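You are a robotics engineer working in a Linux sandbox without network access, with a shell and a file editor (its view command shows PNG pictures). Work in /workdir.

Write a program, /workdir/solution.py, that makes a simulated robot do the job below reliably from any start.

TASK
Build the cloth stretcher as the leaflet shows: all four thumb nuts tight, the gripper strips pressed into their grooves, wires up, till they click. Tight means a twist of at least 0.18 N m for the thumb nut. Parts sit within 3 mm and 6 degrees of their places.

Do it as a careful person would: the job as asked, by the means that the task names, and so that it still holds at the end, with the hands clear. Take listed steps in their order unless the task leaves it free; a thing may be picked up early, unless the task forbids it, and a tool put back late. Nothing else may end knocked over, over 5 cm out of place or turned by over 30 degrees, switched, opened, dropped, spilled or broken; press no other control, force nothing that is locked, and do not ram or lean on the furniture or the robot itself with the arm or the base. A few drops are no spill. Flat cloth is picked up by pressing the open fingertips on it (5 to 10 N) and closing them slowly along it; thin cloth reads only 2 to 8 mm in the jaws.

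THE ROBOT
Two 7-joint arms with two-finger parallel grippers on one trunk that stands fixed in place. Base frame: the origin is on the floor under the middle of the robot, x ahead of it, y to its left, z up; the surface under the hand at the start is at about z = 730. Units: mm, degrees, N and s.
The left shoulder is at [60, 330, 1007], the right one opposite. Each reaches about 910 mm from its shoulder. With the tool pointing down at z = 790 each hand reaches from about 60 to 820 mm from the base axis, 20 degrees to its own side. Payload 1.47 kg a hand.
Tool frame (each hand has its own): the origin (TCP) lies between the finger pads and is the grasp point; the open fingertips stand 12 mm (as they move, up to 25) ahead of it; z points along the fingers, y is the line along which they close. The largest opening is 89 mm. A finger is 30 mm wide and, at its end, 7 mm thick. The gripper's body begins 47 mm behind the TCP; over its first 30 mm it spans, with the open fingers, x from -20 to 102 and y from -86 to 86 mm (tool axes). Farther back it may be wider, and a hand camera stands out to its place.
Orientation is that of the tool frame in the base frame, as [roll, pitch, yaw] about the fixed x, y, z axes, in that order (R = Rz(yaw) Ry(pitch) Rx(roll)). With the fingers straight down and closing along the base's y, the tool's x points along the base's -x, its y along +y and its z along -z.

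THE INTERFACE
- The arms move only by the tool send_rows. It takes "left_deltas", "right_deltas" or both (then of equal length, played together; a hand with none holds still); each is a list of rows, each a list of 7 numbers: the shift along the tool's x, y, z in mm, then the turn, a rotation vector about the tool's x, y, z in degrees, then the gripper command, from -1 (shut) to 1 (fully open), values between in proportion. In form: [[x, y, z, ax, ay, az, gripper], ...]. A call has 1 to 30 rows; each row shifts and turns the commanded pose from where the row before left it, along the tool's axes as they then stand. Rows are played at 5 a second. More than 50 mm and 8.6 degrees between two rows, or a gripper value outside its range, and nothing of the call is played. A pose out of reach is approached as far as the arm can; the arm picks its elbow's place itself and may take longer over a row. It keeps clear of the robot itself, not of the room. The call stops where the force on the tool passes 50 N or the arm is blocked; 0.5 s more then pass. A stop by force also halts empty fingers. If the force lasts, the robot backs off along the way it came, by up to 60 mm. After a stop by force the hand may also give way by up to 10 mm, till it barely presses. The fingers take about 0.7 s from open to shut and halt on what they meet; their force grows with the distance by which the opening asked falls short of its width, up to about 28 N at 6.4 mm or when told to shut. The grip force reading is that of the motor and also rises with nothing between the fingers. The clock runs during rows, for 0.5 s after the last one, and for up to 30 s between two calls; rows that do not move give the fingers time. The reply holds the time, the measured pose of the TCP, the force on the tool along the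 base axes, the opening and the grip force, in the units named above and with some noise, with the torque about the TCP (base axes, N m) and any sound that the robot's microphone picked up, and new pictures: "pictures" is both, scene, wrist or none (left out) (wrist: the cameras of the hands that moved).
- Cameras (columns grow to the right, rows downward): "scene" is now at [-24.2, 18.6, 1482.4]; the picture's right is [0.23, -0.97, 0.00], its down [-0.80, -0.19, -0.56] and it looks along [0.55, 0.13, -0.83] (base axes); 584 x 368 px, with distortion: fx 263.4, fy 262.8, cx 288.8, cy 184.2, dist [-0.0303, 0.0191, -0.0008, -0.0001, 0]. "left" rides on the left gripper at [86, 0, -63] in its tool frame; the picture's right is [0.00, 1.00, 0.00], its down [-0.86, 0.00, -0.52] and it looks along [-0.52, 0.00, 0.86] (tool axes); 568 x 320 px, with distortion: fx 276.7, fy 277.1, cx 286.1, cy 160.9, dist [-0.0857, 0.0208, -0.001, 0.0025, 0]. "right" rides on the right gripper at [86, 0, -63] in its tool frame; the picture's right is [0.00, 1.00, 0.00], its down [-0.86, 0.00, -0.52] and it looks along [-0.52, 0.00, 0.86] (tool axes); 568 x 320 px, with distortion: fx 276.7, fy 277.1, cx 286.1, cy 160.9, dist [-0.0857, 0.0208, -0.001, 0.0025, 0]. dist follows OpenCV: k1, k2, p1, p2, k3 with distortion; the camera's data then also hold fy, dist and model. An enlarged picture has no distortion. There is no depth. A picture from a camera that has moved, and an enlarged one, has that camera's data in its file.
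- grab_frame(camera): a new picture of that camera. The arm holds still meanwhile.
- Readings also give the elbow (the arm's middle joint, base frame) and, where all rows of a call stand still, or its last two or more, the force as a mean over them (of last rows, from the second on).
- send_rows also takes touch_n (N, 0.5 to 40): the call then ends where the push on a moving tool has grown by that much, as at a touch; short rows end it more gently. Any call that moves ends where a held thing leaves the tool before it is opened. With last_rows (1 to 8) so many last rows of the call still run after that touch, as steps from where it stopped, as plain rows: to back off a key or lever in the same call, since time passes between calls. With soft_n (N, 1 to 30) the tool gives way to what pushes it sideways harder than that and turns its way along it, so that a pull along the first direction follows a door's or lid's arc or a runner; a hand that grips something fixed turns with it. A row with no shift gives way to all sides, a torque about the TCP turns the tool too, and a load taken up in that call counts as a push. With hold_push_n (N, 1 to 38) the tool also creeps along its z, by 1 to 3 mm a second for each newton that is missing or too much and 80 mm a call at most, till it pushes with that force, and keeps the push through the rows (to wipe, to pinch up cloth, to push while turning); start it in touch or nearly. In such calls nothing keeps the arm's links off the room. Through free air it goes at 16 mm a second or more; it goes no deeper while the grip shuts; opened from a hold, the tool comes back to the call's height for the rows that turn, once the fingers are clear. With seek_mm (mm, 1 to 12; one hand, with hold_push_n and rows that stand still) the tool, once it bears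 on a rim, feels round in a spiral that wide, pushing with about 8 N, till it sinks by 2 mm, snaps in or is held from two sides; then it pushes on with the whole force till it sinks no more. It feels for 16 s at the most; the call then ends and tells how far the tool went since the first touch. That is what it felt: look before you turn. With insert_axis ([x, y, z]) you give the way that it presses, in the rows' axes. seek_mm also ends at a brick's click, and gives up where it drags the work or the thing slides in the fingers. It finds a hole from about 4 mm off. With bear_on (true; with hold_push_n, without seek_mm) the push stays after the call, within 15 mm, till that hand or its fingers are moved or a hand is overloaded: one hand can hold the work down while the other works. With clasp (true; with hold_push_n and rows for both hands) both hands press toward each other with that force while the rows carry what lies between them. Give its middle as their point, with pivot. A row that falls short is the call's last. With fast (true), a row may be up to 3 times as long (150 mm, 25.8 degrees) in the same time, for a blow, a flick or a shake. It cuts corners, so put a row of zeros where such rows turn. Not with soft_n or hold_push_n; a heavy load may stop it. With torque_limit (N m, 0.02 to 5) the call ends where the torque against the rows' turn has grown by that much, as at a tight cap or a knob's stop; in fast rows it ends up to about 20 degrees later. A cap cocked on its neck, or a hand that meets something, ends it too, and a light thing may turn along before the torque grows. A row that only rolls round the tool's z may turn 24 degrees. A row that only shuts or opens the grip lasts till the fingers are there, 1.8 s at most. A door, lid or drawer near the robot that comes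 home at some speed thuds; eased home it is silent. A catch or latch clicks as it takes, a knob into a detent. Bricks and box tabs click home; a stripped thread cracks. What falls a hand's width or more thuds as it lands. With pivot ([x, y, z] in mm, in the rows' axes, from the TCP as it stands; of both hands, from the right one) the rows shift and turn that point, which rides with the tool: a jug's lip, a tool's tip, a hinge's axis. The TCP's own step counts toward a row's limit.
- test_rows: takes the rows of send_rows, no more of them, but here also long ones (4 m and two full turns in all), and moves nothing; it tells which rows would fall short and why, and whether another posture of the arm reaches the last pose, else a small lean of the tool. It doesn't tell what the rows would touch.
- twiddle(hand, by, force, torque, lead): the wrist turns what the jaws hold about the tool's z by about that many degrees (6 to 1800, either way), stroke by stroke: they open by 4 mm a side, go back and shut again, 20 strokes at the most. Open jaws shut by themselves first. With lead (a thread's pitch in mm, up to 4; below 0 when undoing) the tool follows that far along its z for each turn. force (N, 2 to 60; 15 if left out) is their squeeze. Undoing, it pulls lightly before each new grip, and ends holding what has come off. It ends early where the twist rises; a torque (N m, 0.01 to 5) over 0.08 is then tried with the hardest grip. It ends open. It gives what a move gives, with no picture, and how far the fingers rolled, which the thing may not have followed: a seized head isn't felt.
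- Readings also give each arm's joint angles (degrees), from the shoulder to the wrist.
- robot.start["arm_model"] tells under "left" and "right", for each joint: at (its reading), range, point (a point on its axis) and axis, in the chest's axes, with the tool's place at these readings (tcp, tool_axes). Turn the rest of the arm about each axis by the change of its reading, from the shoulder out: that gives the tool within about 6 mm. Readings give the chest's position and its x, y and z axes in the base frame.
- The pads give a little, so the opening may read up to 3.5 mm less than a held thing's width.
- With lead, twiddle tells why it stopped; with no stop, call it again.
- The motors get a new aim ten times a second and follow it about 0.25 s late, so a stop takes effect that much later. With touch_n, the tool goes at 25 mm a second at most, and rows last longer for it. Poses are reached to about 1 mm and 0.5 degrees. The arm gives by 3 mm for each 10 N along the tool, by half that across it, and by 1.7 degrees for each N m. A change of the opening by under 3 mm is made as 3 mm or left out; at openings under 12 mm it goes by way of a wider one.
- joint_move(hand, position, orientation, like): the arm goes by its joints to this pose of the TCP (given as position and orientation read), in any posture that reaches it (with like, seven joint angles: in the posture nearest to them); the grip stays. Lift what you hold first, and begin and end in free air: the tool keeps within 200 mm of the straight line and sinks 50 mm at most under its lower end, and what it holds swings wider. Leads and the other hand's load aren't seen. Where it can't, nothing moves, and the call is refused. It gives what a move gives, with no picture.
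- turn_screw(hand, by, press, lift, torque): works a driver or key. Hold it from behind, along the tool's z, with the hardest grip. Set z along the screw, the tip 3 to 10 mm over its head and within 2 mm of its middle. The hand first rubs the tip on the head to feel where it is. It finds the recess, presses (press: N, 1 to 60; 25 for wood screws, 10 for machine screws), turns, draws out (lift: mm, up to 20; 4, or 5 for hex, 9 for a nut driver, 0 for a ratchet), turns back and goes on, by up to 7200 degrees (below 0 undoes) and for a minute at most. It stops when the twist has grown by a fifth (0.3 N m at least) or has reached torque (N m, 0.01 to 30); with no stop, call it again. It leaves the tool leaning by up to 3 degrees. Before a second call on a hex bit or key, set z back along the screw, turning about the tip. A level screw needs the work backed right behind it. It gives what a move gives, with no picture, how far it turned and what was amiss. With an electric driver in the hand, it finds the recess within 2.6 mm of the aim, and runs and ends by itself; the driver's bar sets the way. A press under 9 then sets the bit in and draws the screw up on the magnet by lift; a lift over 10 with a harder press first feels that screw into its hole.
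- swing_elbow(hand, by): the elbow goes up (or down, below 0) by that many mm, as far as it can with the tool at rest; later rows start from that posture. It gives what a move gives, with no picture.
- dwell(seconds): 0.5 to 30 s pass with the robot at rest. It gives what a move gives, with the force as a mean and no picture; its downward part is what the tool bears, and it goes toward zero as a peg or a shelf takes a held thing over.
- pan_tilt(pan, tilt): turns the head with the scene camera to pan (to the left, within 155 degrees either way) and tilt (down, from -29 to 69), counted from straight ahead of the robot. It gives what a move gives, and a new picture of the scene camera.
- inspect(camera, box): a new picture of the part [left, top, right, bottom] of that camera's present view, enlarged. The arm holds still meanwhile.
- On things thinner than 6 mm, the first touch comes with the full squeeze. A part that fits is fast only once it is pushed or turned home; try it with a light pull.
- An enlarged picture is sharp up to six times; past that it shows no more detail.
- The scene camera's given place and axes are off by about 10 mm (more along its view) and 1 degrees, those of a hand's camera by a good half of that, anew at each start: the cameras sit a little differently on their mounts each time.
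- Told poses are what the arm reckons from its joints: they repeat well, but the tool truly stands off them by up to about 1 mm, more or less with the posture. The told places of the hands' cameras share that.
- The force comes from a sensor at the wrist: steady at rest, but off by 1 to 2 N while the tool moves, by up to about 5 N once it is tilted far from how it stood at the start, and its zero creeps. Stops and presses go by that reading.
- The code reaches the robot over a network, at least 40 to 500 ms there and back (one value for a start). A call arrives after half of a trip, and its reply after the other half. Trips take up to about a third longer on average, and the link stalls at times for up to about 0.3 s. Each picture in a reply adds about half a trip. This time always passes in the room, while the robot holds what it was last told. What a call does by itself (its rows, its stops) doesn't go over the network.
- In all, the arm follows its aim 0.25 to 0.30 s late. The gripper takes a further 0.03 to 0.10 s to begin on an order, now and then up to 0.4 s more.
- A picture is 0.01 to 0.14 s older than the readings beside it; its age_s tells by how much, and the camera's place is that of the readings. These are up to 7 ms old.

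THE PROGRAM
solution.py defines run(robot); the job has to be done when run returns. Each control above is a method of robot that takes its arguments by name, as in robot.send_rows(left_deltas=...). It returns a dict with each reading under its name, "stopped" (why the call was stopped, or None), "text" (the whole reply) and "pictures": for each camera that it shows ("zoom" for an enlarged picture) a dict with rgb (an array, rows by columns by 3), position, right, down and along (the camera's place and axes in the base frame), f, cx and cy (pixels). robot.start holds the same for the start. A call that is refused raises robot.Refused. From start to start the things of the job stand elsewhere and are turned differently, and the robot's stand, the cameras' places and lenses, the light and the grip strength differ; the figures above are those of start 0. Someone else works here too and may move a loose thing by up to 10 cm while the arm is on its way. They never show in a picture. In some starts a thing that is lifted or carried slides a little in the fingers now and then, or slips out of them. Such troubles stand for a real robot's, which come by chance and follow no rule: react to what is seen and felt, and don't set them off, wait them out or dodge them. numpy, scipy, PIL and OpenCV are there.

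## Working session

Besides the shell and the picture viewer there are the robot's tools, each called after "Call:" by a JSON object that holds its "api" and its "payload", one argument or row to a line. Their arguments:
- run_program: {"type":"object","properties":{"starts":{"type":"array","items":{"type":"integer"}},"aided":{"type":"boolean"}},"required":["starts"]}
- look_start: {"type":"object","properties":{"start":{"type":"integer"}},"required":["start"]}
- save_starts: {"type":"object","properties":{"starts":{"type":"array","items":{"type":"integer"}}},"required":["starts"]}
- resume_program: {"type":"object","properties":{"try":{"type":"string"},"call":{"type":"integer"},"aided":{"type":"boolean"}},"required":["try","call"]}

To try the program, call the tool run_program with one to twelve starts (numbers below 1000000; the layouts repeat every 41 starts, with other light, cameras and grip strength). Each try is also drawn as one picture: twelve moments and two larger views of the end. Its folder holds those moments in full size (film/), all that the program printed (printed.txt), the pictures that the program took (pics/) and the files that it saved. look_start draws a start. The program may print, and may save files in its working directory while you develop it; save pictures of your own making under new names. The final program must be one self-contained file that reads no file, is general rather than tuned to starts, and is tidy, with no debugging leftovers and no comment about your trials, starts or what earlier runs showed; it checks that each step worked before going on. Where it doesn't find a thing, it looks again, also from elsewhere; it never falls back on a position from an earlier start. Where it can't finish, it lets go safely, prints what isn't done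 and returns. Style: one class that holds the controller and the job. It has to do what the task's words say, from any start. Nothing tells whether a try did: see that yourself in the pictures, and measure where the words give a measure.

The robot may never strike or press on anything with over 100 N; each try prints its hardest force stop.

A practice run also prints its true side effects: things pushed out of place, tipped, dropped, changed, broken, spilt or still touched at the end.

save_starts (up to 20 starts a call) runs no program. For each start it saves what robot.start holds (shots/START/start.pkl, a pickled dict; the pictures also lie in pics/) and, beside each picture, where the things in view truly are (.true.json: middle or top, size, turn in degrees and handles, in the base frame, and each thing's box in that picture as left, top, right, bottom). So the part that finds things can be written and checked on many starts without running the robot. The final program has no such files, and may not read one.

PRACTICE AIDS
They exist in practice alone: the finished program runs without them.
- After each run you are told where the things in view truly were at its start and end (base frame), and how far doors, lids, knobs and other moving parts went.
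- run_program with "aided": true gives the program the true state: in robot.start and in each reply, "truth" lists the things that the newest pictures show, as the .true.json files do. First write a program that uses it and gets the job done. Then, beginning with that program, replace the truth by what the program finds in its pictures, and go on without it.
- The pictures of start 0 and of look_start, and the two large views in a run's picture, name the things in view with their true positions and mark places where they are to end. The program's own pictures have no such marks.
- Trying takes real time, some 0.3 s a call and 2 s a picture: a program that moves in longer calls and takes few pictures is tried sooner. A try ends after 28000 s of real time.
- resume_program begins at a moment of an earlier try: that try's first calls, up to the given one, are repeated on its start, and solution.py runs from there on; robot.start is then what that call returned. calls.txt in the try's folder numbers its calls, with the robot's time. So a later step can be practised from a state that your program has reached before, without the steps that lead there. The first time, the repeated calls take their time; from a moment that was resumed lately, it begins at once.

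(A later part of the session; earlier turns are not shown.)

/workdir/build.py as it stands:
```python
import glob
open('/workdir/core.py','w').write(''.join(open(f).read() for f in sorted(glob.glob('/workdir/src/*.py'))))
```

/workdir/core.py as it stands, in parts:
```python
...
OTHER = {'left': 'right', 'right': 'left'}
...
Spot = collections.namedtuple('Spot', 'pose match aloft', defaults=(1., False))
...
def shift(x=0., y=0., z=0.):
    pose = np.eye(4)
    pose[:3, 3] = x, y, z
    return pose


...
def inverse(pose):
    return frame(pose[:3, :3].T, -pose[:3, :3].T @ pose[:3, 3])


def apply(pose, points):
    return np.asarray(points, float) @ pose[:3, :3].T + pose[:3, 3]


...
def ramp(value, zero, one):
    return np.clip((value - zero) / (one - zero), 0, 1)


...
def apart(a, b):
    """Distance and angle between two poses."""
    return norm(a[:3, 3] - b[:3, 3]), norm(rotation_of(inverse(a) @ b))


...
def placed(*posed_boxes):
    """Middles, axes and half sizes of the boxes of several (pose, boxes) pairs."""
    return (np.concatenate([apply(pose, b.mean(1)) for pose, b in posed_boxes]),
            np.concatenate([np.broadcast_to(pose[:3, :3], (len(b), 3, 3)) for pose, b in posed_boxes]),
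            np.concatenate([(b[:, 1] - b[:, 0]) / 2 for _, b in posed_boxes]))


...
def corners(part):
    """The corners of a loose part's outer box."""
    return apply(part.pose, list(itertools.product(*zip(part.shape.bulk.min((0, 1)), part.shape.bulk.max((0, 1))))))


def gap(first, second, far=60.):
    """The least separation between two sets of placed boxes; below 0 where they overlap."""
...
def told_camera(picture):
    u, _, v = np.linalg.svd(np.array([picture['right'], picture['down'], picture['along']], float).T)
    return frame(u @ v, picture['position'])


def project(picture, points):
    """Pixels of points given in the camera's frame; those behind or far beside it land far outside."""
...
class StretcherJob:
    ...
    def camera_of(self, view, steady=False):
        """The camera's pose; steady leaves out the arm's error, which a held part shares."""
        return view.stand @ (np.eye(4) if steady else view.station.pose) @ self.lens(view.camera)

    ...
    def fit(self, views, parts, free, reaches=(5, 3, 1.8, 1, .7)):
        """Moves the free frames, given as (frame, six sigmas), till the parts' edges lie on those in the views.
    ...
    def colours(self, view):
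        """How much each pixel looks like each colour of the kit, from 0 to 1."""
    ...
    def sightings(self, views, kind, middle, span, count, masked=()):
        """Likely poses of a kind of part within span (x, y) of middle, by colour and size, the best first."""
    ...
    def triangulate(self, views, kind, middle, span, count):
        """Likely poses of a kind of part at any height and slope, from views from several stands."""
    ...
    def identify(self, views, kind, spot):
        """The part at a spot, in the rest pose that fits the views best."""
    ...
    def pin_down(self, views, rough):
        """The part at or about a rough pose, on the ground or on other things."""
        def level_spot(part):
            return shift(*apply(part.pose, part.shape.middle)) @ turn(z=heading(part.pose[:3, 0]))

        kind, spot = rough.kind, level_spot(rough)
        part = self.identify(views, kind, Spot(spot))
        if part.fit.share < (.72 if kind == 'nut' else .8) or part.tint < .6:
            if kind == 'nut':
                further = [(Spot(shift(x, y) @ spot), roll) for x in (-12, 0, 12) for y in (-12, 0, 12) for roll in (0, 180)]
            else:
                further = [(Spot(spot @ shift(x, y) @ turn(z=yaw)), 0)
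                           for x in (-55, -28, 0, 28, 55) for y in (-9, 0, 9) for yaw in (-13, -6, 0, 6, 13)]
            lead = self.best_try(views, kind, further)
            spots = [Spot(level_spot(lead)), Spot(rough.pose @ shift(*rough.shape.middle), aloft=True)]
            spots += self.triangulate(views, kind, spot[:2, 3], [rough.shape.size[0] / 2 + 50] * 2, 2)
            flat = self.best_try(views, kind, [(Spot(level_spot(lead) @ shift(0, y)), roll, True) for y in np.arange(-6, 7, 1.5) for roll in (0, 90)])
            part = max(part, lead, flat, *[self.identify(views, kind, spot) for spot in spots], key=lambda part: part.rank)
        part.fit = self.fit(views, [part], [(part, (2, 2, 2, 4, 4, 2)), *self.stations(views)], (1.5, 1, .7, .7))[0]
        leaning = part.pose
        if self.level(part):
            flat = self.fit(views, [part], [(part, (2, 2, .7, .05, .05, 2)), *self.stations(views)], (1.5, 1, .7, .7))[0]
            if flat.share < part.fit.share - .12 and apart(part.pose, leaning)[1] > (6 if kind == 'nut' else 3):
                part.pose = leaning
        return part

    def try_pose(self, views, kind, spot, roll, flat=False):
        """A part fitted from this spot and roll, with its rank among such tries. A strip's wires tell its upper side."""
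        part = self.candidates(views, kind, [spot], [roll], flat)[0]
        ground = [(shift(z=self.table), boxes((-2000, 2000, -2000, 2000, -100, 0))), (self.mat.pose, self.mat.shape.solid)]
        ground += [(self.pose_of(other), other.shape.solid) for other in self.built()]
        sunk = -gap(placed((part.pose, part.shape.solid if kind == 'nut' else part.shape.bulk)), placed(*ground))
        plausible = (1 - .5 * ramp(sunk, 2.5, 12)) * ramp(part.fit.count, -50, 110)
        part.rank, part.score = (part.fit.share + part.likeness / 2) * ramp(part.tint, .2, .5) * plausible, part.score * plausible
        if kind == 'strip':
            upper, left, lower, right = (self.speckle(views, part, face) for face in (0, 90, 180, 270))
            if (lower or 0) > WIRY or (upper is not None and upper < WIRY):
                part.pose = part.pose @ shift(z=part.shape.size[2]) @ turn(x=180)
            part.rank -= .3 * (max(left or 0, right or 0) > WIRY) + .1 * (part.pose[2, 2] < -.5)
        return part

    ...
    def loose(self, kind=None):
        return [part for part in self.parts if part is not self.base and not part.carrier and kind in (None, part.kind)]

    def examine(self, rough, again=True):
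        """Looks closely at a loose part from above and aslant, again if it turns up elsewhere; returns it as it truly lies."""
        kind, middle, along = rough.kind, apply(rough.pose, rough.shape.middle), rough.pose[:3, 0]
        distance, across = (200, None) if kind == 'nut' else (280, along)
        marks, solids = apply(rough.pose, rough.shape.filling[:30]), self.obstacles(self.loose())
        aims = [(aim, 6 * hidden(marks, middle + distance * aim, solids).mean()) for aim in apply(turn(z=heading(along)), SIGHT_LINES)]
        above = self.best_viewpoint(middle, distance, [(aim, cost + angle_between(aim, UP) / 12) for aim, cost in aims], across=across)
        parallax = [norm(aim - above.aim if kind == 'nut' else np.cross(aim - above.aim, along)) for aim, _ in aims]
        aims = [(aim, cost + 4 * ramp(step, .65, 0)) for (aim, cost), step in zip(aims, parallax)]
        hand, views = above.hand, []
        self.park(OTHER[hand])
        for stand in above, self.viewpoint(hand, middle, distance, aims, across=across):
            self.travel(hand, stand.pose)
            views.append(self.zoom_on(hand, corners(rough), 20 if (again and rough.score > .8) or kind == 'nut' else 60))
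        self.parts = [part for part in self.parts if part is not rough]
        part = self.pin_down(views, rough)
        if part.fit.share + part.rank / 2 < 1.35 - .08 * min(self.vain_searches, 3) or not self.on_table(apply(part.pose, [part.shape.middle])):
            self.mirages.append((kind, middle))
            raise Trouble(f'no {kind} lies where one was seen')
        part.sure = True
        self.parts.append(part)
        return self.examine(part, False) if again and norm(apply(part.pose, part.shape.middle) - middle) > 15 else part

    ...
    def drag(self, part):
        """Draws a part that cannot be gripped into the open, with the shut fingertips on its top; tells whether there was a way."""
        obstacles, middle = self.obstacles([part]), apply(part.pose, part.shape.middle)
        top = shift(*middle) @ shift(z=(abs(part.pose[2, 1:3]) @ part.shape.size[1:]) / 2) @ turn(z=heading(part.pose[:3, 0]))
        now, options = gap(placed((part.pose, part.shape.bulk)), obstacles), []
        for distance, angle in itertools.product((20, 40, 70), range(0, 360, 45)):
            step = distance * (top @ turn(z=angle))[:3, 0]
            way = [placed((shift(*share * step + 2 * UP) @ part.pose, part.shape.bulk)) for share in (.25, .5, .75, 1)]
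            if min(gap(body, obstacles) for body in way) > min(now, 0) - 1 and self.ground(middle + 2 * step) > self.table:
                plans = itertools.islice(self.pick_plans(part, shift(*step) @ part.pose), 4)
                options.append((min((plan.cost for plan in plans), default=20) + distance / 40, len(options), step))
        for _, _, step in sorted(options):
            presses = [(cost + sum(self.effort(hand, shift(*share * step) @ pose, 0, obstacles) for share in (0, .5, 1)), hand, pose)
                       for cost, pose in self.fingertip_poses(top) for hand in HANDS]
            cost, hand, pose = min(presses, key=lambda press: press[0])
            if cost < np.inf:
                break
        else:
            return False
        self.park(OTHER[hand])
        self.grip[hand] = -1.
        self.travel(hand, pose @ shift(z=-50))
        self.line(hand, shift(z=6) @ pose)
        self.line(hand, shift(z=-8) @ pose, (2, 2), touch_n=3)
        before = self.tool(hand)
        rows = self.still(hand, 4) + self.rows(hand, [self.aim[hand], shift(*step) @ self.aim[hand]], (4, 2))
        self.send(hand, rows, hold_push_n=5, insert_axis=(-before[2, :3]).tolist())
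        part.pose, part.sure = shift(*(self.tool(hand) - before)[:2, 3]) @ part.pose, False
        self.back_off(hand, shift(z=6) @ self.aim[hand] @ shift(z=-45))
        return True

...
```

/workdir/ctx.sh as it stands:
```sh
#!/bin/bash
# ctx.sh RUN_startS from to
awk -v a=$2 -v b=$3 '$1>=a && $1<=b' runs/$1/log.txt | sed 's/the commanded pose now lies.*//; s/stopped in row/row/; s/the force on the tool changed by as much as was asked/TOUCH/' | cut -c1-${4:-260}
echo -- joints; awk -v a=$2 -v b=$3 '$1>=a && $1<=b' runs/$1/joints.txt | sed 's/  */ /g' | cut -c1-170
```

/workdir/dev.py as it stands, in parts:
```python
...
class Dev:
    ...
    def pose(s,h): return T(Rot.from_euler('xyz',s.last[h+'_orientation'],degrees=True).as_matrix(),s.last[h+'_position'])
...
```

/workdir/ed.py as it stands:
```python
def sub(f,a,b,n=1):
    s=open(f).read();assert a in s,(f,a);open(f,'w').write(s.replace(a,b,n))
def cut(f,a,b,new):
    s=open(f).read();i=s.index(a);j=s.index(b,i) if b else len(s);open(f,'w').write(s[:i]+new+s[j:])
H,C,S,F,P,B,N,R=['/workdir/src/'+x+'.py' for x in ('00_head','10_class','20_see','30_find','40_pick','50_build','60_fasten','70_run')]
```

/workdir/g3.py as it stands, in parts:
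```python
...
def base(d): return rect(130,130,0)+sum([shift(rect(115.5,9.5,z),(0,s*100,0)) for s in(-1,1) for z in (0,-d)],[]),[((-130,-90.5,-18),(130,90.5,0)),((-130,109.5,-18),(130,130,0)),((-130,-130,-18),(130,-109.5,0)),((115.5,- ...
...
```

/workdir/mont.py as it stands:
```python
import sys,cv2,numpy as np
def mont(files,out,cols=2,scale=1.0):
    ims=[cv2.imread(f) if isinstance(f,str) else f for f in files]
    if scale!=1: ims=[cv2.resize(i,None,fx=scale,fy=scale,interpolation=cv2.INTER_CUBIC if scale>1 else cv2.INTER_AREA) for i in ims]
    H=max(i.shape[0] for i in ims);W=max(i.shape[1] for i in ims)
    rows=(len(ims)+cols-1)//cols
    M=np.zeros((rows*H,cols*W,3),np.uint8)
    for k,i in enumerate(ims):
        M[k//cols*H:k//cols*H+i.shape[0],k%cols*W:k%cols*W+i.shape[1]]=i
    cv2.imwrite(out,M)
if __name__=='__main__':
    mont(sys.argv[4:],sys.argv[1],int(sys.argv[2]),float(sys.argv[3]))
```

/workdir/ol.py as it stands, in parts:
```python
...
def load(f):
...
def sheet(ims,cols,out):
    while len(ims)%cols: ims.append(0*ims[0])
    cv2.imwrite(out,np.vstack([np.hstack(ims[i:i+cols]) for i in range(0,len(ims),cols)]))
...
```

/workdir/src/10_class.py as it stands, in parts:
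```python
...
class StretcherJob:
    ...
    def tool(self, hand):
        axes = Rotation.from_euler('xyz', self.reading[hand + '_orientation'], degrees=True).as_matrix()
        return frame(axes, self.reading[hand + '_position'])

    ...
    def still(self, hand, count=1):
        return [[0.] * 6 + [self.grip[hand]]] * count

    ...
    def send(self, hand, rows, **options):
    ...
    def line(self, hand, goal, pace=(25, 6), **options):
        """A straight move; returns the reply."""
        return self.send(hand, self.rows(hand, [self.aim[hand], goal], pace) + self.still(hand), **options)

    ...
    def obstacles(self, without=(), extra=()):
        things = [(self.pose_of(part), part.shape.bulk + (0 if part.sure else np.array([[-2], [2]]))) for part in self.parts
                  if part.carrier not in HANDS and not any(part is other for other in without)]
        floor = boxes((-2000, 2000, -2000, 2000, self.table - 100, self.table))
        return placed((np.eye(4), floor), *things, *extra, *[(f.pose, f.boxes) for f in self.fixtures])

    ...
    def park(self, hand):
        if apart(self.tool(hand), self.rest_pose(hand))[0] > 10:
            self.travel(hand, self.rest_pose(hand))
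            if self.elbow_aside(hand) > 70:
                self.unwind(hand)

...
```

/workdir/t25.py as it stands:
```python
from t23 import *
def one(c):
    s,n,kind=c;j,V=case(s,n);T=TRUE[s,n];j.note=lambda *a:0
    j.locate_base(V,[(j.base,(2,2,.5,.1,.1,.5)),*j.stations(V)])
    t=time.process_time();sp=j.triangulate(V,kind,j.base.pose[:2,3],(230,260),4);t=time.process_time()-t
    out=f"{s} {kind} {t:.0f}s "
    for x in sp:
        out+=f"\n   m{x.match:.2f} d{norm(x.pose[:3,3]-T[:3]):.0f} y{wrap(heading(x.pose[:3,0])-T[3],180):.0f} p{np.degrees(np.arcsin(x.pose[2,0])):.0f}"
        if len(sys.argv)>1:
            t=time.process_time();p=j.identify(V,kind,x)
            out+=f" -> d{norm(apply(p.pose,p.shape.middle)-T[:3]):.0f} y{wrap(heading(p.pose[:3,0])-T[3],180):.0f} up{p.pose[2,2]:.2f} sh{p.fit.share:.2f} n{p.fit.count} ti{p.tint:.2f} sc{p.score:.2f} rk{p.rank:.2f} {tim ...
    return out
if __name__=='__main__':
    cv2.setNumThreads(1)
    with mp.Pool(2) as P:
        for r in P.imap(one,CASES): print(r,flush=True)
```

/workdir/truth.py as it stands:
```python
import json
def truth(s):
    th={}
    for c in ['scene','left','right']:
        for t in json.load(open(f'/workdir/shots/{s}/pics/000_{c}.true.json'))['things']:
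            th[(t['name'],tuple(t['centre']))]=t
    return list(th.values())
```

View /tmp/a.png

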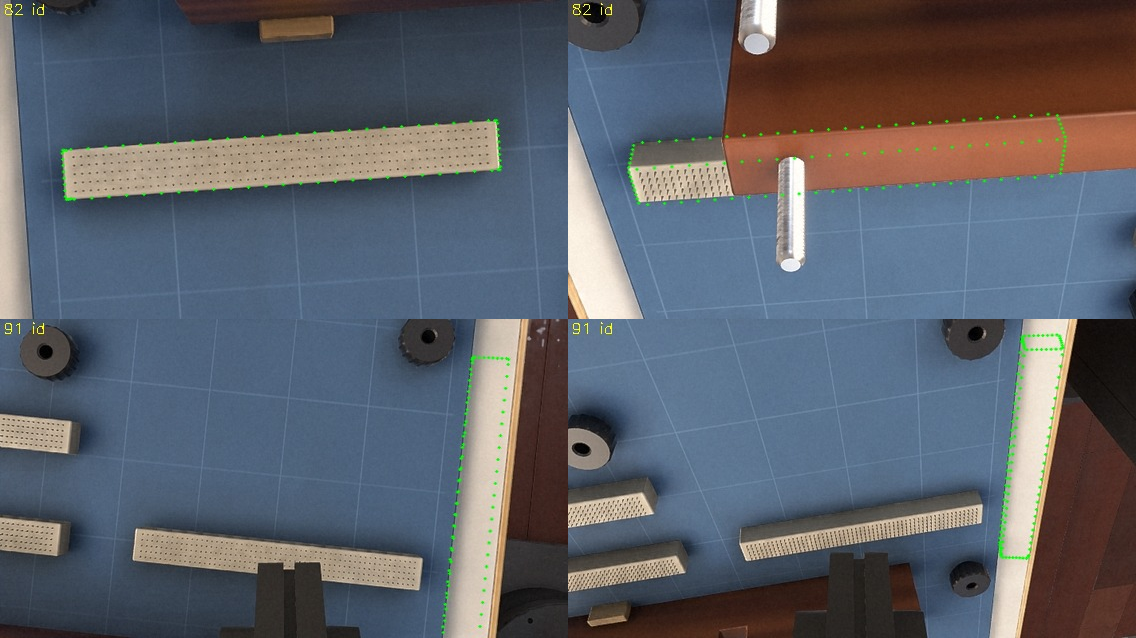

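```bash
cd /workdir && cat > e13.py <<'E'
from ed import *
sub(F,"self.obstacles(self.loose())\n        aims","self.obstacles([rough])\n        aims")
sub(F,"""            spots += self.triangulate(views, kind, spot[:2, 3], [rough.shape.size[0] / 2 + 50] * 2, 2)
""","""            for finder in self.sightings, self.triangulate:
                spots += finder(views, kind, spot[:2, 3], [rough.shape.size[0] / 2 + 50] * 2, 2)
""")
sub(F,"""        sunk = -gap(placed((part.pose, part.shape.solid if kind == 'nut' else part.shape.bulk)), placed(*ground))
        plausible = (1 - .5 * ramp(sunk, 2.5, 12)) * ramp(part.fit.count, -50, 110)
""","""        body = placed((part.pose, part.shape.solid if kind == 'nut' else part.shape.bulk))
        sunk, afloat = -gap(body, placed(*ground)), gap(body, self.obstacles())
        plausible = (1 - .5 * ramp(sunk, 2.5, 12)) * (1 - .25 * ramp(afloat, 4, 10)) * ramp(part.fit.count, -50, 110)
""")
sub(P,"""        for distance, angle in itertools.product((20, 40, 70), range(0, 360, 45)):
""","""        tall = abs(part.pose[2, 1:3]) @ part.shape.size[1:] > .8 * abs(part.pose[2, 1:3]) @ part.shape.size[:0:-1]
        for distance, angle in itertools.product((20, 40, 70), range(0, 360, 180 if tall else 45)):
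""")
sub(P,"""        self.line(hand, shift(z=-8) @ pose, (2, 2), touch_n=3)
        before = self.tool(hand)
        rows = self.still(hand, 4) + self.rows(hand, [self.aim[hand], shift(*step) @ self.aim[hand]], (4, 2))
        self.send(hand, rows, hold_push_n=5, insert_axis=(-before[2, :3]).tolist())
        part.pose, part.sure = shift(*(self.tool(hand) - before)[:2, 3]) @ part.pose, False
""","""        if self.line(hand, shift(z=-8) @ pose, (2, 2), touch_n=3)['stopped']:
            rows = self.still(hand, 4) + self.rows(hand, [self.aim[hand], shift(*step) @ self.aim[hand]], (4, 2))
            self.send(hand, rows, hold_push_n=5, insert_axis=(-pose[2, :3]).tolist())
        part.pose, part.sure = shift(*.7 * (self.tool(hand) - pose)[:2, 3]) @ part.pose, False
""")
sub(F,"""        self.park(OTHER[hand])
        for stand in above,""","""        self.park(OTHER[hand])
        self.grip[hand] = 1.
        for stand in above,""")
E
python3 e13.py && python3 build.py && export OMP_NUM_THREADS=1 OPENBLAS_NUM_THREADS=1; python3 t27.py 033_4:91 033_4:82 032_51:133 032_51:110 027_9:726 032_49:816 2>&1 | tail; python3 t25.py 1 | cut -c1-120 | awk '/^[0-9]/{print;n=0;next} n++<1'
```

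```text
033_start4 91 strip [ 465.51 -247.01  738.74    6.43   -0.2     0.22] sh0.88 ti0.99 n183 rk1.94 7s
033_start4 82 strip [ 465.7  -248.37  738.89   -0.     -0.      0.2 ] sh0.76 ti0.63 n202 rk1.56 8s
032_start51 133 cheek [407.55 -85.02 746.57  69.45  69.02  69.03] sh0.69 ti1.00 n620 rk1.45 11s
032_start51 110 cheek [407.68 -84.9  742.92 -60.91  61.28 -74.58] sh0.76 ti0.99 n618 rk1.44 12s
027_start9 726 strip [ 414.1  -190.93  736.14  -68.01  -71.23   71.23] sh0.81 ti0.89 n201 rk1.21 8s
032_start49 816 nut [ 382.53 -473.42  742.23   -2.69 -123.08 -128.97] sh0.73 ti0.86 n172 rk1.25 1s
41 strip 4s 
   m0.77 d10 y-5 p-9 -> d2 y-1 up0.98 sh0.88 n439 ti1.00 sc0.88 rk1.54 2s
42 cross rail 4s 
   m0.87 d11 y0 p3 -> d1 y0 up-1.00 sh0.79 n973 ti0.86 sc0.79 rk1.29 3s
46 cross rail 4s 
   m0.92 d12 y2 p-16 -> d1 y-0 up-0.82 sh0.88 n1105 ti0.99 sc0.88 rk1.37 3s
51 brace 4s 
   m0.73 d17 y-2 p-15 -> d1 y-1 up0.16 sh0.86 n1072 ti1.00 sc0.86 rk1.33 2s
54 brace 4s 
   m0.58 d12 y-1 p-12 -> d1 y-0 up1.00 sh0.87 n862 ti0.98 sc0.87 rk1.38 3s
55 brace 4s 
   m0.80 d8 y-1 p-12 -> d1 y-0 up0.29 sh0.87 n1093 ti1.00 sc0.87 rk1.27 2s
56 cross rail 4s 
   m0.70 d274 y-36 p-40 -> d266 y-48 up-0.72 sh0.35 n817 ti0.57 sc0.21 rk0.45 3s
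58 brace 4s 
   m0.82 d1 y1 p-2 -> d0 y1 up0.00 sh0.90 n875 ti1.00 sc0.90 rk1.27 2s
49 nut 3s 
   m0.64 d5 y0 p0 -> d2 y85 up0.73 sh0.88 n364 ti0.98 sc1.00 rk1.57 2s
60 cheek 4s 
   m1.00 d26 y-1 p-5 -> d0 y-0 up1.00 sh0.93 n1207 ti0.64 sc0.91 rk1.47 2s
41 nut 3s 
   m0.24 d325 y0 p0 -> d331 y-1 up0.74 sh0.34 n392 ti0.41 sc0.15 rk0.30 2s
46 cheek 4s 
   m1.16 d6 y-1 p-12 -> d1 y-1 up1.00 sh0.86 n1323 ti0.80 sc0.86 rk1.51 3s
49 side rail 4s 
   m0.69 d10 y6 p-1 -> d1 y3 up1.00 sh0.89 n1086 ti0.93 sc0.89 rk1.51 3s
```

View /tmp/a.png

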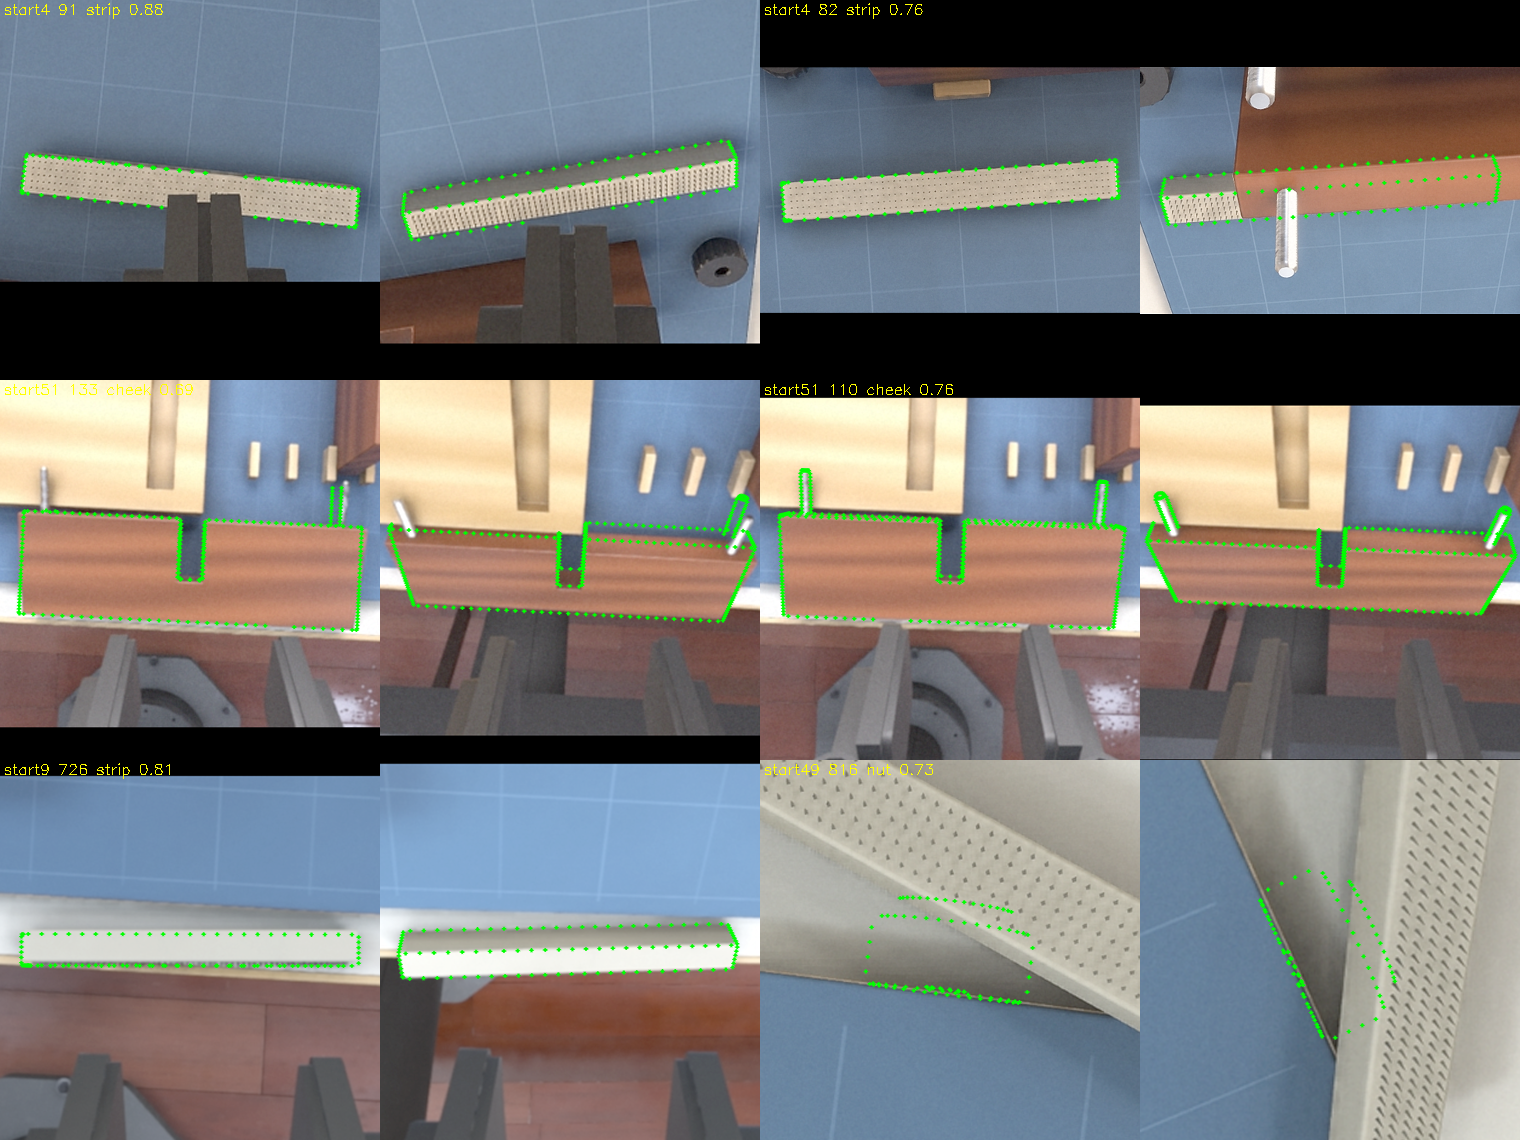

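```bash
cd /workdir && cat > e14.py <<'E'
from ed import *
sub(F,"""            part = max(part, lead, flat, *[self.identify(views, kind, spot) for spot in spots], key=lambda part: part.rank)
""","""            part = max(part, lead, flat, *[self.identify(views, kind, spot) for spot in spots], key=lambda part: part.rank)
            part = max(part, self.identify(views, kind, Spot(part.pose @ shift(*part.shape.middle), aloft=True)), key=lambda part: part.rank)
""")
sub(F,"""        leaning = part.pose
""","""        leaning, extent = part.pose, corners(part)
""")
sub(F,"apart(part.pose, leaning)[1] > (6 if kind == 'nut' else 3):","abs(corners(part) - extent).max() > 3:")
sub(F,"< 1.35 - .08 *","< 1.38 - .08 *")
E
python3 e14.py && python3 build.py && export OMP_NUM_THREADS=1 OPENBLAS_NUM_THREADS=1; python3 t27.py 033_4:91 032_51:133 | tail; ./ctx.sh 032_start51 44 112 210 | grep -v "seated\|UNWIND" | head -40; echo; grep -n "ADD\|TROUBLE\|ASIDE\|SWEEP\|DROP\|ROLL" runs/032_start54/log.txt | cut -c1-110 | head -30
```

```text
033_start4 91 strip [ 465.54 -247.07  738.94   -0.     -0.      0.29] sh0.88 ti0.99 n183 rk1.99 7s
032_start51 133 cheek [407.55 -85.02 746.57  69.45  69.02  69.03] sh0.69 ti1.00 n620 rk1.45 11s
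45 t60 stock 8.35 ch[ 601 -193]0.92 ch[ 602 -139]0.89 si[593 432]0.96 si[464 448]0.95 cr[652 369]0.97 cr[808 429]0.90 br[604 211]0.98 st[ 513 -248]0.98 st[ 512 -298]0.97 st[ 717 -249]0.97 st[ 690 -300]0.94 nu[ 
50 t83 identify {kind=brace pose=[601.06 209.96 737.56   0.     0.01  -0.4 ] tint=0.98} {share=0.80 count=328} tilt 0.01
50 t83 ASIDE brace
50 t83 way_down cpu 0.35
50 t83 take brace left {tool=[  0.     0.    39.89 180.     0.     0.  ] cost=0.00} 30.00 0.25 [0. 0. 0.]
61 t104 feel {share=0.90 count=31} moved [-0. 0.18 -0.09 0.11 0.02 0.14]
61 t104 taken w 16.00
61 t104 put_down left [601.16 223.96 737.4    0.     0.01  -0.4 ]
63 t106 feel {share=0.94 count=31} moved [-0. 0.07 -0. 0.05 0. 0.05]
65 t109  > send_rows {'touch_n': 3} row 6 (left hand): TOUCH; 
67 t113 aside True
67 t113 room cpu 3.08
67 t113 ADD cheek cpu 16.15 real 103.84
71 t119 identify {kind=cheek pose=[ 602.8  -138.09  808.05  178.84   -0.57    0.14] tint=0.99} {share=0.74 count=378} tilt 178.84
71 t119 ASIDE cheek
71 t119 ROLL
71 t119 take cheek right {tool=[ 31.18  -0.     7.32  -0.   -12.     0.  ] cost=0.99} 32.00 1.67 [0. 0. 0.]
81 t150 feel {share=0.73 count=75} moved [ 0.08 0.14 -0.11 -0.01 0.08 0.25]
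81 t150 taken w 18.00
83 t153 feel {share=0.95 count=76} moved [-1.37 0.19 0.21 0.06 -0.75 0.43]
95 t174 feel {share=0.42 count=90} moved [ 0.05 0.02 0.02 -0.01 0.01 0.02]
95 t174 way_down cpu 0.29
95 t174 way_down cpu 0.26
95 t174 put_down left [486.04 -84.55 746.4  -69.47 -68.96  68.97]
97 t178 feel {share=0.47 count=90} moved [-0.13 0.02 -0.14 0.02 -0.01 -0.05]
99 t181  > send_rows {'touch_n': 3} row 4 (left hand): TOUCH; 
101 t185 aside True
110 t202 identify {kind=cheek pose=[407.63 -85.01 746.65  69.47  68.99  69.  ] tint=1.00} {share=0.55 count=490} tilt 90.00
110 t202 TROUBLE no cheek lies where one was seen
-- joints
47 right [ 13.5 48.9 36.8 69.6 -2.5 48.1 -53.5] 1168.0 [738.77 42.31 929.07 22.86 -21.25 47.72] 57 [0.67 0.43]
49 right [ 44.1 38.5 -6.5 75.8 9.9 52.8 112.6] 1203.8 [ 698.45 40.68 912.1 3.71 -13.36 -118.49] 14 [0.79 0.07]
51 right [-10.3 -37. -34.6 134.5 -20.6 77.9 20.2] 1267.0 [ 330. -55. 1019.42 0. 0. -0. ] 124 [ 0.96 -0. ]
55 left [-13. 28.2 28.6 106.5 -17.5 49.6 23.9] 1243.0 [554.14 -12.51 832.45 -0. 0.01 12.11] 55 [ 0.74 -0. ]
62 left [-12.9 31. 26.3 108. -18.8 45.4 23.3] 1233.9 [550.77 -11.07 797.52 -0.11 0.01 10.81] 57 [ 0.68 -0. ]
68 left [ -8.9 45.2 57.4 86.2 -17. 45.6 -44.1] 1194.0 [687.2 -38.6 951.69 -23.01 -21.06 -47.61] 112 [ 0.62 -0.43]
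70 left [ 21.9 30.8 14.8 85.2 -1.6 53.8 115.7] 1232.9 [656.99 -35.17 932.37 -6.07 -10.94 116.02] 22 [ 0.81 -0.11]
72 left [-31.7 -30.7 -18.8 135.2 -9.9 74.4 9.8] 1284.0 [ 330. 55. 1019.42 0. 0. 0. ] 58 [ 0.96 -0. ]
74 right [ 1.5 48.2 25.9 67.2 -15.7 79.9 26.3] 1167.1 [616.11 18.21 854.6 2.71 11.65 -18.7 ] 45 [0.98 0.04]
82 right [-42. 8.3 52.2 129.3 54.8 49.2 -14.6] 1292.0 [494.62 24.42 914.59 41.01 -21.41 -39.14] 28 [0.38 0.72]

7:49 t71 SWEEP (brace)
25:202 t407 ASIDE strip
35:215 t432 ADD cheek cpu 81.88 real 377.30
65:291 t547 ASIDE nut
75:304 t574 ADD cheek cpu 94.03 real 489.50
140:456 t782 ADD brace cpu 105.70 real 676.09
143:471 t800 SWEEP (brace)
152:506 t895 DROP brace at [ -0.07 -0.5 140.68]
153:506 t895 TROUBLE dropped on purpose
155:518 t902 SWEEP (brace)
174:667 t1219 ADD brace cpu 197.94 real 1099.56
177:680 t1234 SWEEP (brace)
193:823 t1541 TROUBLE no loose brace is in sight
196:838 t1555 SWEEP (brace)
213:981 t1859 ADD brace cpu 328.00 real 1738.73
216:994 t1874 SWEEP (brace)
233:1141 t2188 TROUBLE no loose brace is in sight
236:1156 t2205 SWEEP (brace)
253:1300 t2513 ADD brace cpu 470.18 real 2380.44
256:1313 t2526 SWEEP (brace)
```

```bash
cd /workdir && export OMP_NUM_THREADS=1 OPENBLAS_NUM_THREADS=1; python3 t27.py 032_51:71 | tail -3; cat t19.py | head -40; sed -n 5,24p runs/032_start54/log.txt | cut -c1-330; python3 mont.py /tmp/b.png 3 1 runs/032_start54/ov/0*_stock_[1256].jpg 2>/dev/null; ls runs/032_start54/ov/*stock* | head -9
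```

```text
032_start51 71 cheek [ 602.   -138.47  737.64   -0.     -0.     -0.46] sh0.79 ti0.99 n555 rk1.40 12s
"""stock regression on the first stock pickle of each start"""
from ol import *
from truth import truth
import re,multiprocessing as mp
KIND={'side cheek':'cheek','brace':'brace','cross rail':'cross rail','side rail':'side rail','gripper strip':'strip','thumb nut':'nut'}
F={}
for d in sorted(glob.glob('runs/*_start*')):
    fs=sorted(glob.glob(d+'/st/*stock.pkl'));s=int(d.split('start')[1])
    if fs and int(d[5:8])>=22 and int(fs[0].split('/')[-1][:4])<70: F[s]=fs[0]
def one(s):
    j,V=load(F[s]);j.note=lambda *a:0
    j.sweep=lambda:0;j.white={};j.colours(V[0])
    for v in V: v.station=V[0].station
    j.take_stock(V[0],V[1:]);out=[]
    T=[t for t in truth(s%41) if t['name'] in KIND];used=set()
    for t in T:
        c=[(norm(apply(p.pose,p.shape.middle)[:2]-t['centre'][:2]),id(p),p) for p in j.loose(KIND[t['name']])]
        if not c or min(c)[0]>15: out.append(f"MISS {t['name']}{t['centre']}")
        else:
            used.add(min(c)[1])
            if min(c)[0]>5 or min(c)[2].score<.6: out.append(f"{KIND[t['name']]} e{min(c)[0]:.0f} s{min(c)[2].score:.2f}")
    out+=[f"FALSE {p.kind}{apply(p.pose,p.shape.middle)[:2].round()}{p.score:.2f}" for p in j.loose() if id(p) not in used]
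    return f"{s} {len(T)} fx{len(j.fixtures)} "+'; '.join(out)
if __name__=='__main__':
    cv2.setNumThreads(1)
    with mp.Pool(2) as P:
        for r in P.imap(one,[int(a) for a in sys.argv[1:]] or sorted(F)): print(r,flush=True)
49 t71 seated? cheek {share=0.17 count=860} 0.00
49 t71 seated? cheek {share=0.24 count=898} 0.00
49 t71 SWEEP (brace)
62 t113 swept [663.42 140.06] 2.54
77 t148 swept [ 540.31 -205.81] 2.92
88 t168 swept [ 820.3 -208.08] 2.46
101 t195 swept [545.34 414.17] 3.49
113 t221 swept [825.33 411.9 ] 3.17
123 t242 UNWIND right (-102.70 -11.10 150.60 102.70 4.30 63.30 -129.50)
129 t255 swept [542.66 84.18] 2.93
141 t280 swept [822.65 81.91] 2.74
152 t300 swept [ 538.05 -485.8 ] 2.57
163 t320 swept [ 818.04 -488.07] 2.89
164 t327 UNWIND right (-161.60 55.80 130.40 132.20 -39.00 91.10 39.00)
178 t351 swept [547.12 634.16] 2.87
189 t370 swept [827.11 631.9 ] 3.00
189 t370 stock 63.15 ch[653 -38]0.93 ch[652 -92]0.90 si[552 448]0.74 si[626 436]0.57 cr[775 426]0.61 cr[702 421]0.59 st[482 93]0.96 st[ 739 -150]0.93 st[ 561 -198]0.92 st[ 739 -200]0.88 nu[ 610 -238]1.00 nu[ 691 -310]1.00 nu[833 -23]1.00 nu[ 583 -375]0.67 3
193 t381 identify {kind=cross rail pose=[697.64 467.5  738.22  -0.     0.    89.62] tint=0.98} {share=0.99 count=607} tilt 0.00
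197 t395 identify {kind=cross rail pose=[697.31 467.32 738.18  -0.01   0.    89.62] tint=0.99} {share=0.99 count=610} tilt 0.01
202 t407 identify {kind=strip pose=[485.23  92.39 738.07  -0.    -0.   113.75] tint=0.98} {share=0.90 count=177} tilt 0.00
runs/032_start54/ov/0189_stock_0.jpg
runs/032_start54/ov/0189_stock_1.jpg
runs/032_start54/ov/0189_stock_2.jpg
runs/032_start54/ov/0189_stock_3.jpg
runs/032_start54/ov/0189_stock_4.jpg
runs/032_start54/ov/0189_stock_5.jpg
runs/032_start54/ov/0189_stock_6.jpg
runs/032_start54/ov/0189_stock_7.jpg
runs/032_start54/ov/0492_stock_0.jpg
```

```bash
cd /workdir && python3 mont.py /tmp/b.png 3 0.9 runs/032_start54/ov/0189_stock_[23567].jpg runs/032_start54/pics/000_scene.png; python3 -c "
from truth import truth
for t in truth(13): print(t['name'],t['centre'],t.get('turn'))" | head -8
```

```text
side cheek [652.0, -38.0, 788.0] None
side cheek [652.0, -92.0, 788.0] None
brace [652.0, 311.0, 756.0] None
cross rail [772.0, 468.0, 747.0] None
cross rail [697.0, 468.0, 747.0] None
side rail [622.0, 468.0, 747.0] None
side rail [547.0, 468.0, 747.0] None
thumb nut [609.0, -237.0, 745.0] None
```

View /tmp/b.png

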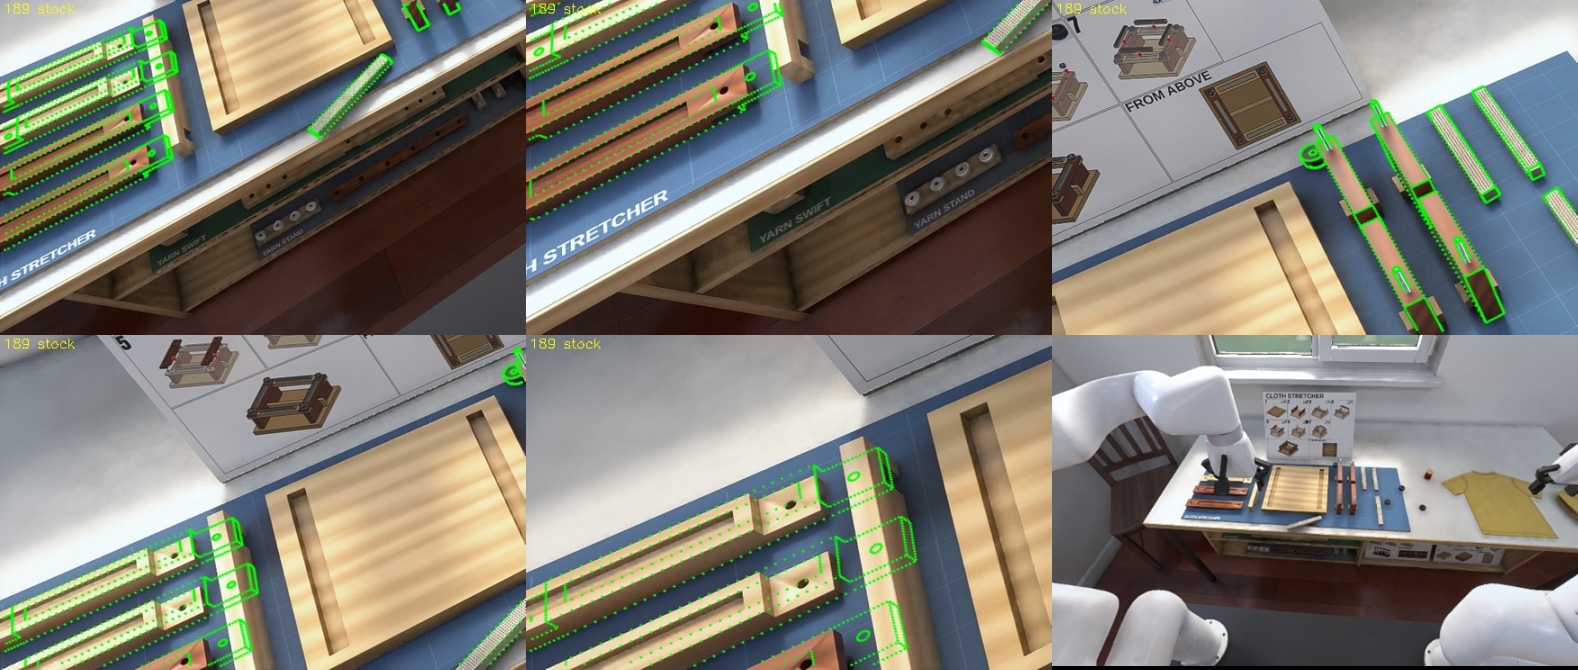

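```bash
cd /workdir && ls runs/032_start54/pics | head -24; cat > t30.py <<'E'
from ol import *
import json
def pic(f):
    d=json.load(open(f[:-4]+'.json'));d['rgb']=cv2.imread(f)[...,::-1].copy();return d
for d in sorted(glob.glob('runs/03[2]_*')+glob.glob('runs/02[78]_*')):
    fs=sorted(glob.glob(d+'/st/*stock.pkl'))
    if not fs: continue
    j,V=load(fs[0]);w=V[0];j.white={};j.table=730.;j.mount['scene'].pose=np.eye(4)
    f=[f for f in sorted(glob.glob(d+'/pics/*_scene.png'))][2]
    w.picture=pic(f);w.stand=told_camera(w.picture);w.cache={}
    sp=j.sightings([w],'base',(550,0),(450,750),2)
    print(d[5:],f.split('/')[-1],[(round(float(x.match),2),(x.pose-j.base.pose)[:2,3].round().tolist()) for x in sp])
E
python3 t30.py
```

```text
000_left.json
000_left.png
000_right.json
000_right.png
000_scene.json
000_scene.png
009_scene.json
009_scene.png
010_scene.json
010_scene.png
011_scene.json
011_scene.png
012_scene.json
012_scene.png
013_scene.json
013_scene.png
014_scene.json
014_scene.png
015_zoom.json
015_zoom.png
016_left.json
016_left.png
020_zoom.json
020_zoom.png
027_start0 010_scene.png [(0.88, [2.0, -5.0]), (0.21, [22.0, 327.0])]
027_start1 010_scene.png [(0.95, [-12.0, -22.0]), (0.21, [96.0, 330.0])]
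027_start11 010_scene.png [(0.81, [-7.0, 7.0])]
027_start12 010_scene.png [(0.74, [5.0, -15.0]), (0.21, [1.0, 277.0])]
027_start5 010_scene.png [(0.9, [-14.0, -8.0]), (0.22, [-274.0, 220.0])]
027_start7 010_scene.png [(0.91, [5.0, -12.0])]
027_start8 010_scene.png [(0.87, [9.0, 23.0])]
027_start9 010_scene.png [(0.85, [20.0, -3.0])]
028_start10 010_scene.png [(0.93, [-4.0, -19.0]), (0.22, [92.0, 333.0])]
028_start13 010_scene.png [(0.85, [-3.0, 14.0]), (0.34, [-119.0, 498.0])]
028_start14 010_scene.png [(0.71, [7.0, -6.0])]
028_start15 010_scene.png [(0.78, [-12.0, -12.0]), (0.24, [132.0, 328.0])]
028_start16 010_scene.png [(0.89, [-2.0, 17.0]), (0.21, [110.0, 353.0])]
028_start18 010_scene.png [(0.93, [1.0, 31.0])]
028_start19 010_scene.png [(0.89, [-2.0, 31.0]), (0.24, [-186.0, -613.0])]
028_start3 010_scene.png [(0.83, [14.0, -2.0]), (0.24, [-246.0, 198.0])]
028_start6 010_scene.png [(0.82, [15.0, 13.0]), (0.2, [-261.0, -619.0])]
032_start41 010_scene.png [(0.87, [-3.0, 3.0]), (0.22, [13.0, 335.0])]
032_start42 010_scene.png [(0.87, [13.0, -1.0])]
032_start46 010_scene.png [(0.88, [9.0, 20.0]), (0.22, [-251.0, 252.0])]
032_start49 010_scene.png [(0.74, [12.0, -5.0])]
032_start51 010_scene.png [(0.88, [12.0, -9.0]), (0.23, [116.0, 351.0])]
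032_start54 010_scene.png [(0.49, [41.0, -22.0]), (0.25, [93.0, 314.0])]
032_start55 010_scene.png [(0.54, [-4.0, -3.0])]
032_start56 010_scene.png [(0.88, [-4.0, 28.0]), (0.25, [120.0, 364.0])]
032_start58 010_scene.png [(0.83, [2.0, -10.0]), (0.24, [-286.0, -638.0])]
032_start60 010_scene.png [(0.86, [-3.0, -16.0]), (0.21, [117.0, 324.0])]
```

```bash
cd /workdir && cat > t31.py <<'E'
from ol import *
import json
def pic(f):
    d=json.load(open(f[:-4]+'.json'));d['rgb']=cv2.imread(f)[...,::-1].copy();return d
ims=[]
for d in ('runs/032_start54','runs/032_start55','runs/028_start14'):
    j,V=load(sorted(glob.glob(d+'/st/*stock.pkl'))[0]);w=V[0];j.white={}
    w.picture=pic(d+'/pics/010_scene.png');w.stand=told_camera(w.picture);w.cache={}
    c=j.colours(w);ims+=[w.picture['rgb'][...,::-1],np.uint8(255*np.dstack([c['blue'],c['pale'],c['brown']]))]
    u=project(w.picture,apply(inverse(j.camera_of(w)),j.base.pose[:3,3][None]))[0].astype(int)
    print(j.white,w.picture['rgb'][u[1]-20:u[1]+21:10,u[0]].tolist())
sheet(ims,2,'/tmp/a.png')
E
python3 t31.py
```

```text
{'scene': array([-0.01,  0.  ,  0.03], dtype=float32)} [[174, 149, 113], [200, 173, 137], [189, 157, 116], [212, 180, 141], [191, 158, 116]]
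{'scene': array([ 0.03,  0.  , -0.06], dtype=float32)} [[187, 151, 99], [189, 151, 96], [190, 150, 96], [215, 178, 124], [192, 153, 100]]
{'scene': array([ 0.  ,  0.  , -0.02], dtype=float32)} [[183, 157, 114], [185, 154, 110], [177, 143, 95], [199, 167, 120], [204, 170, 120]]
```

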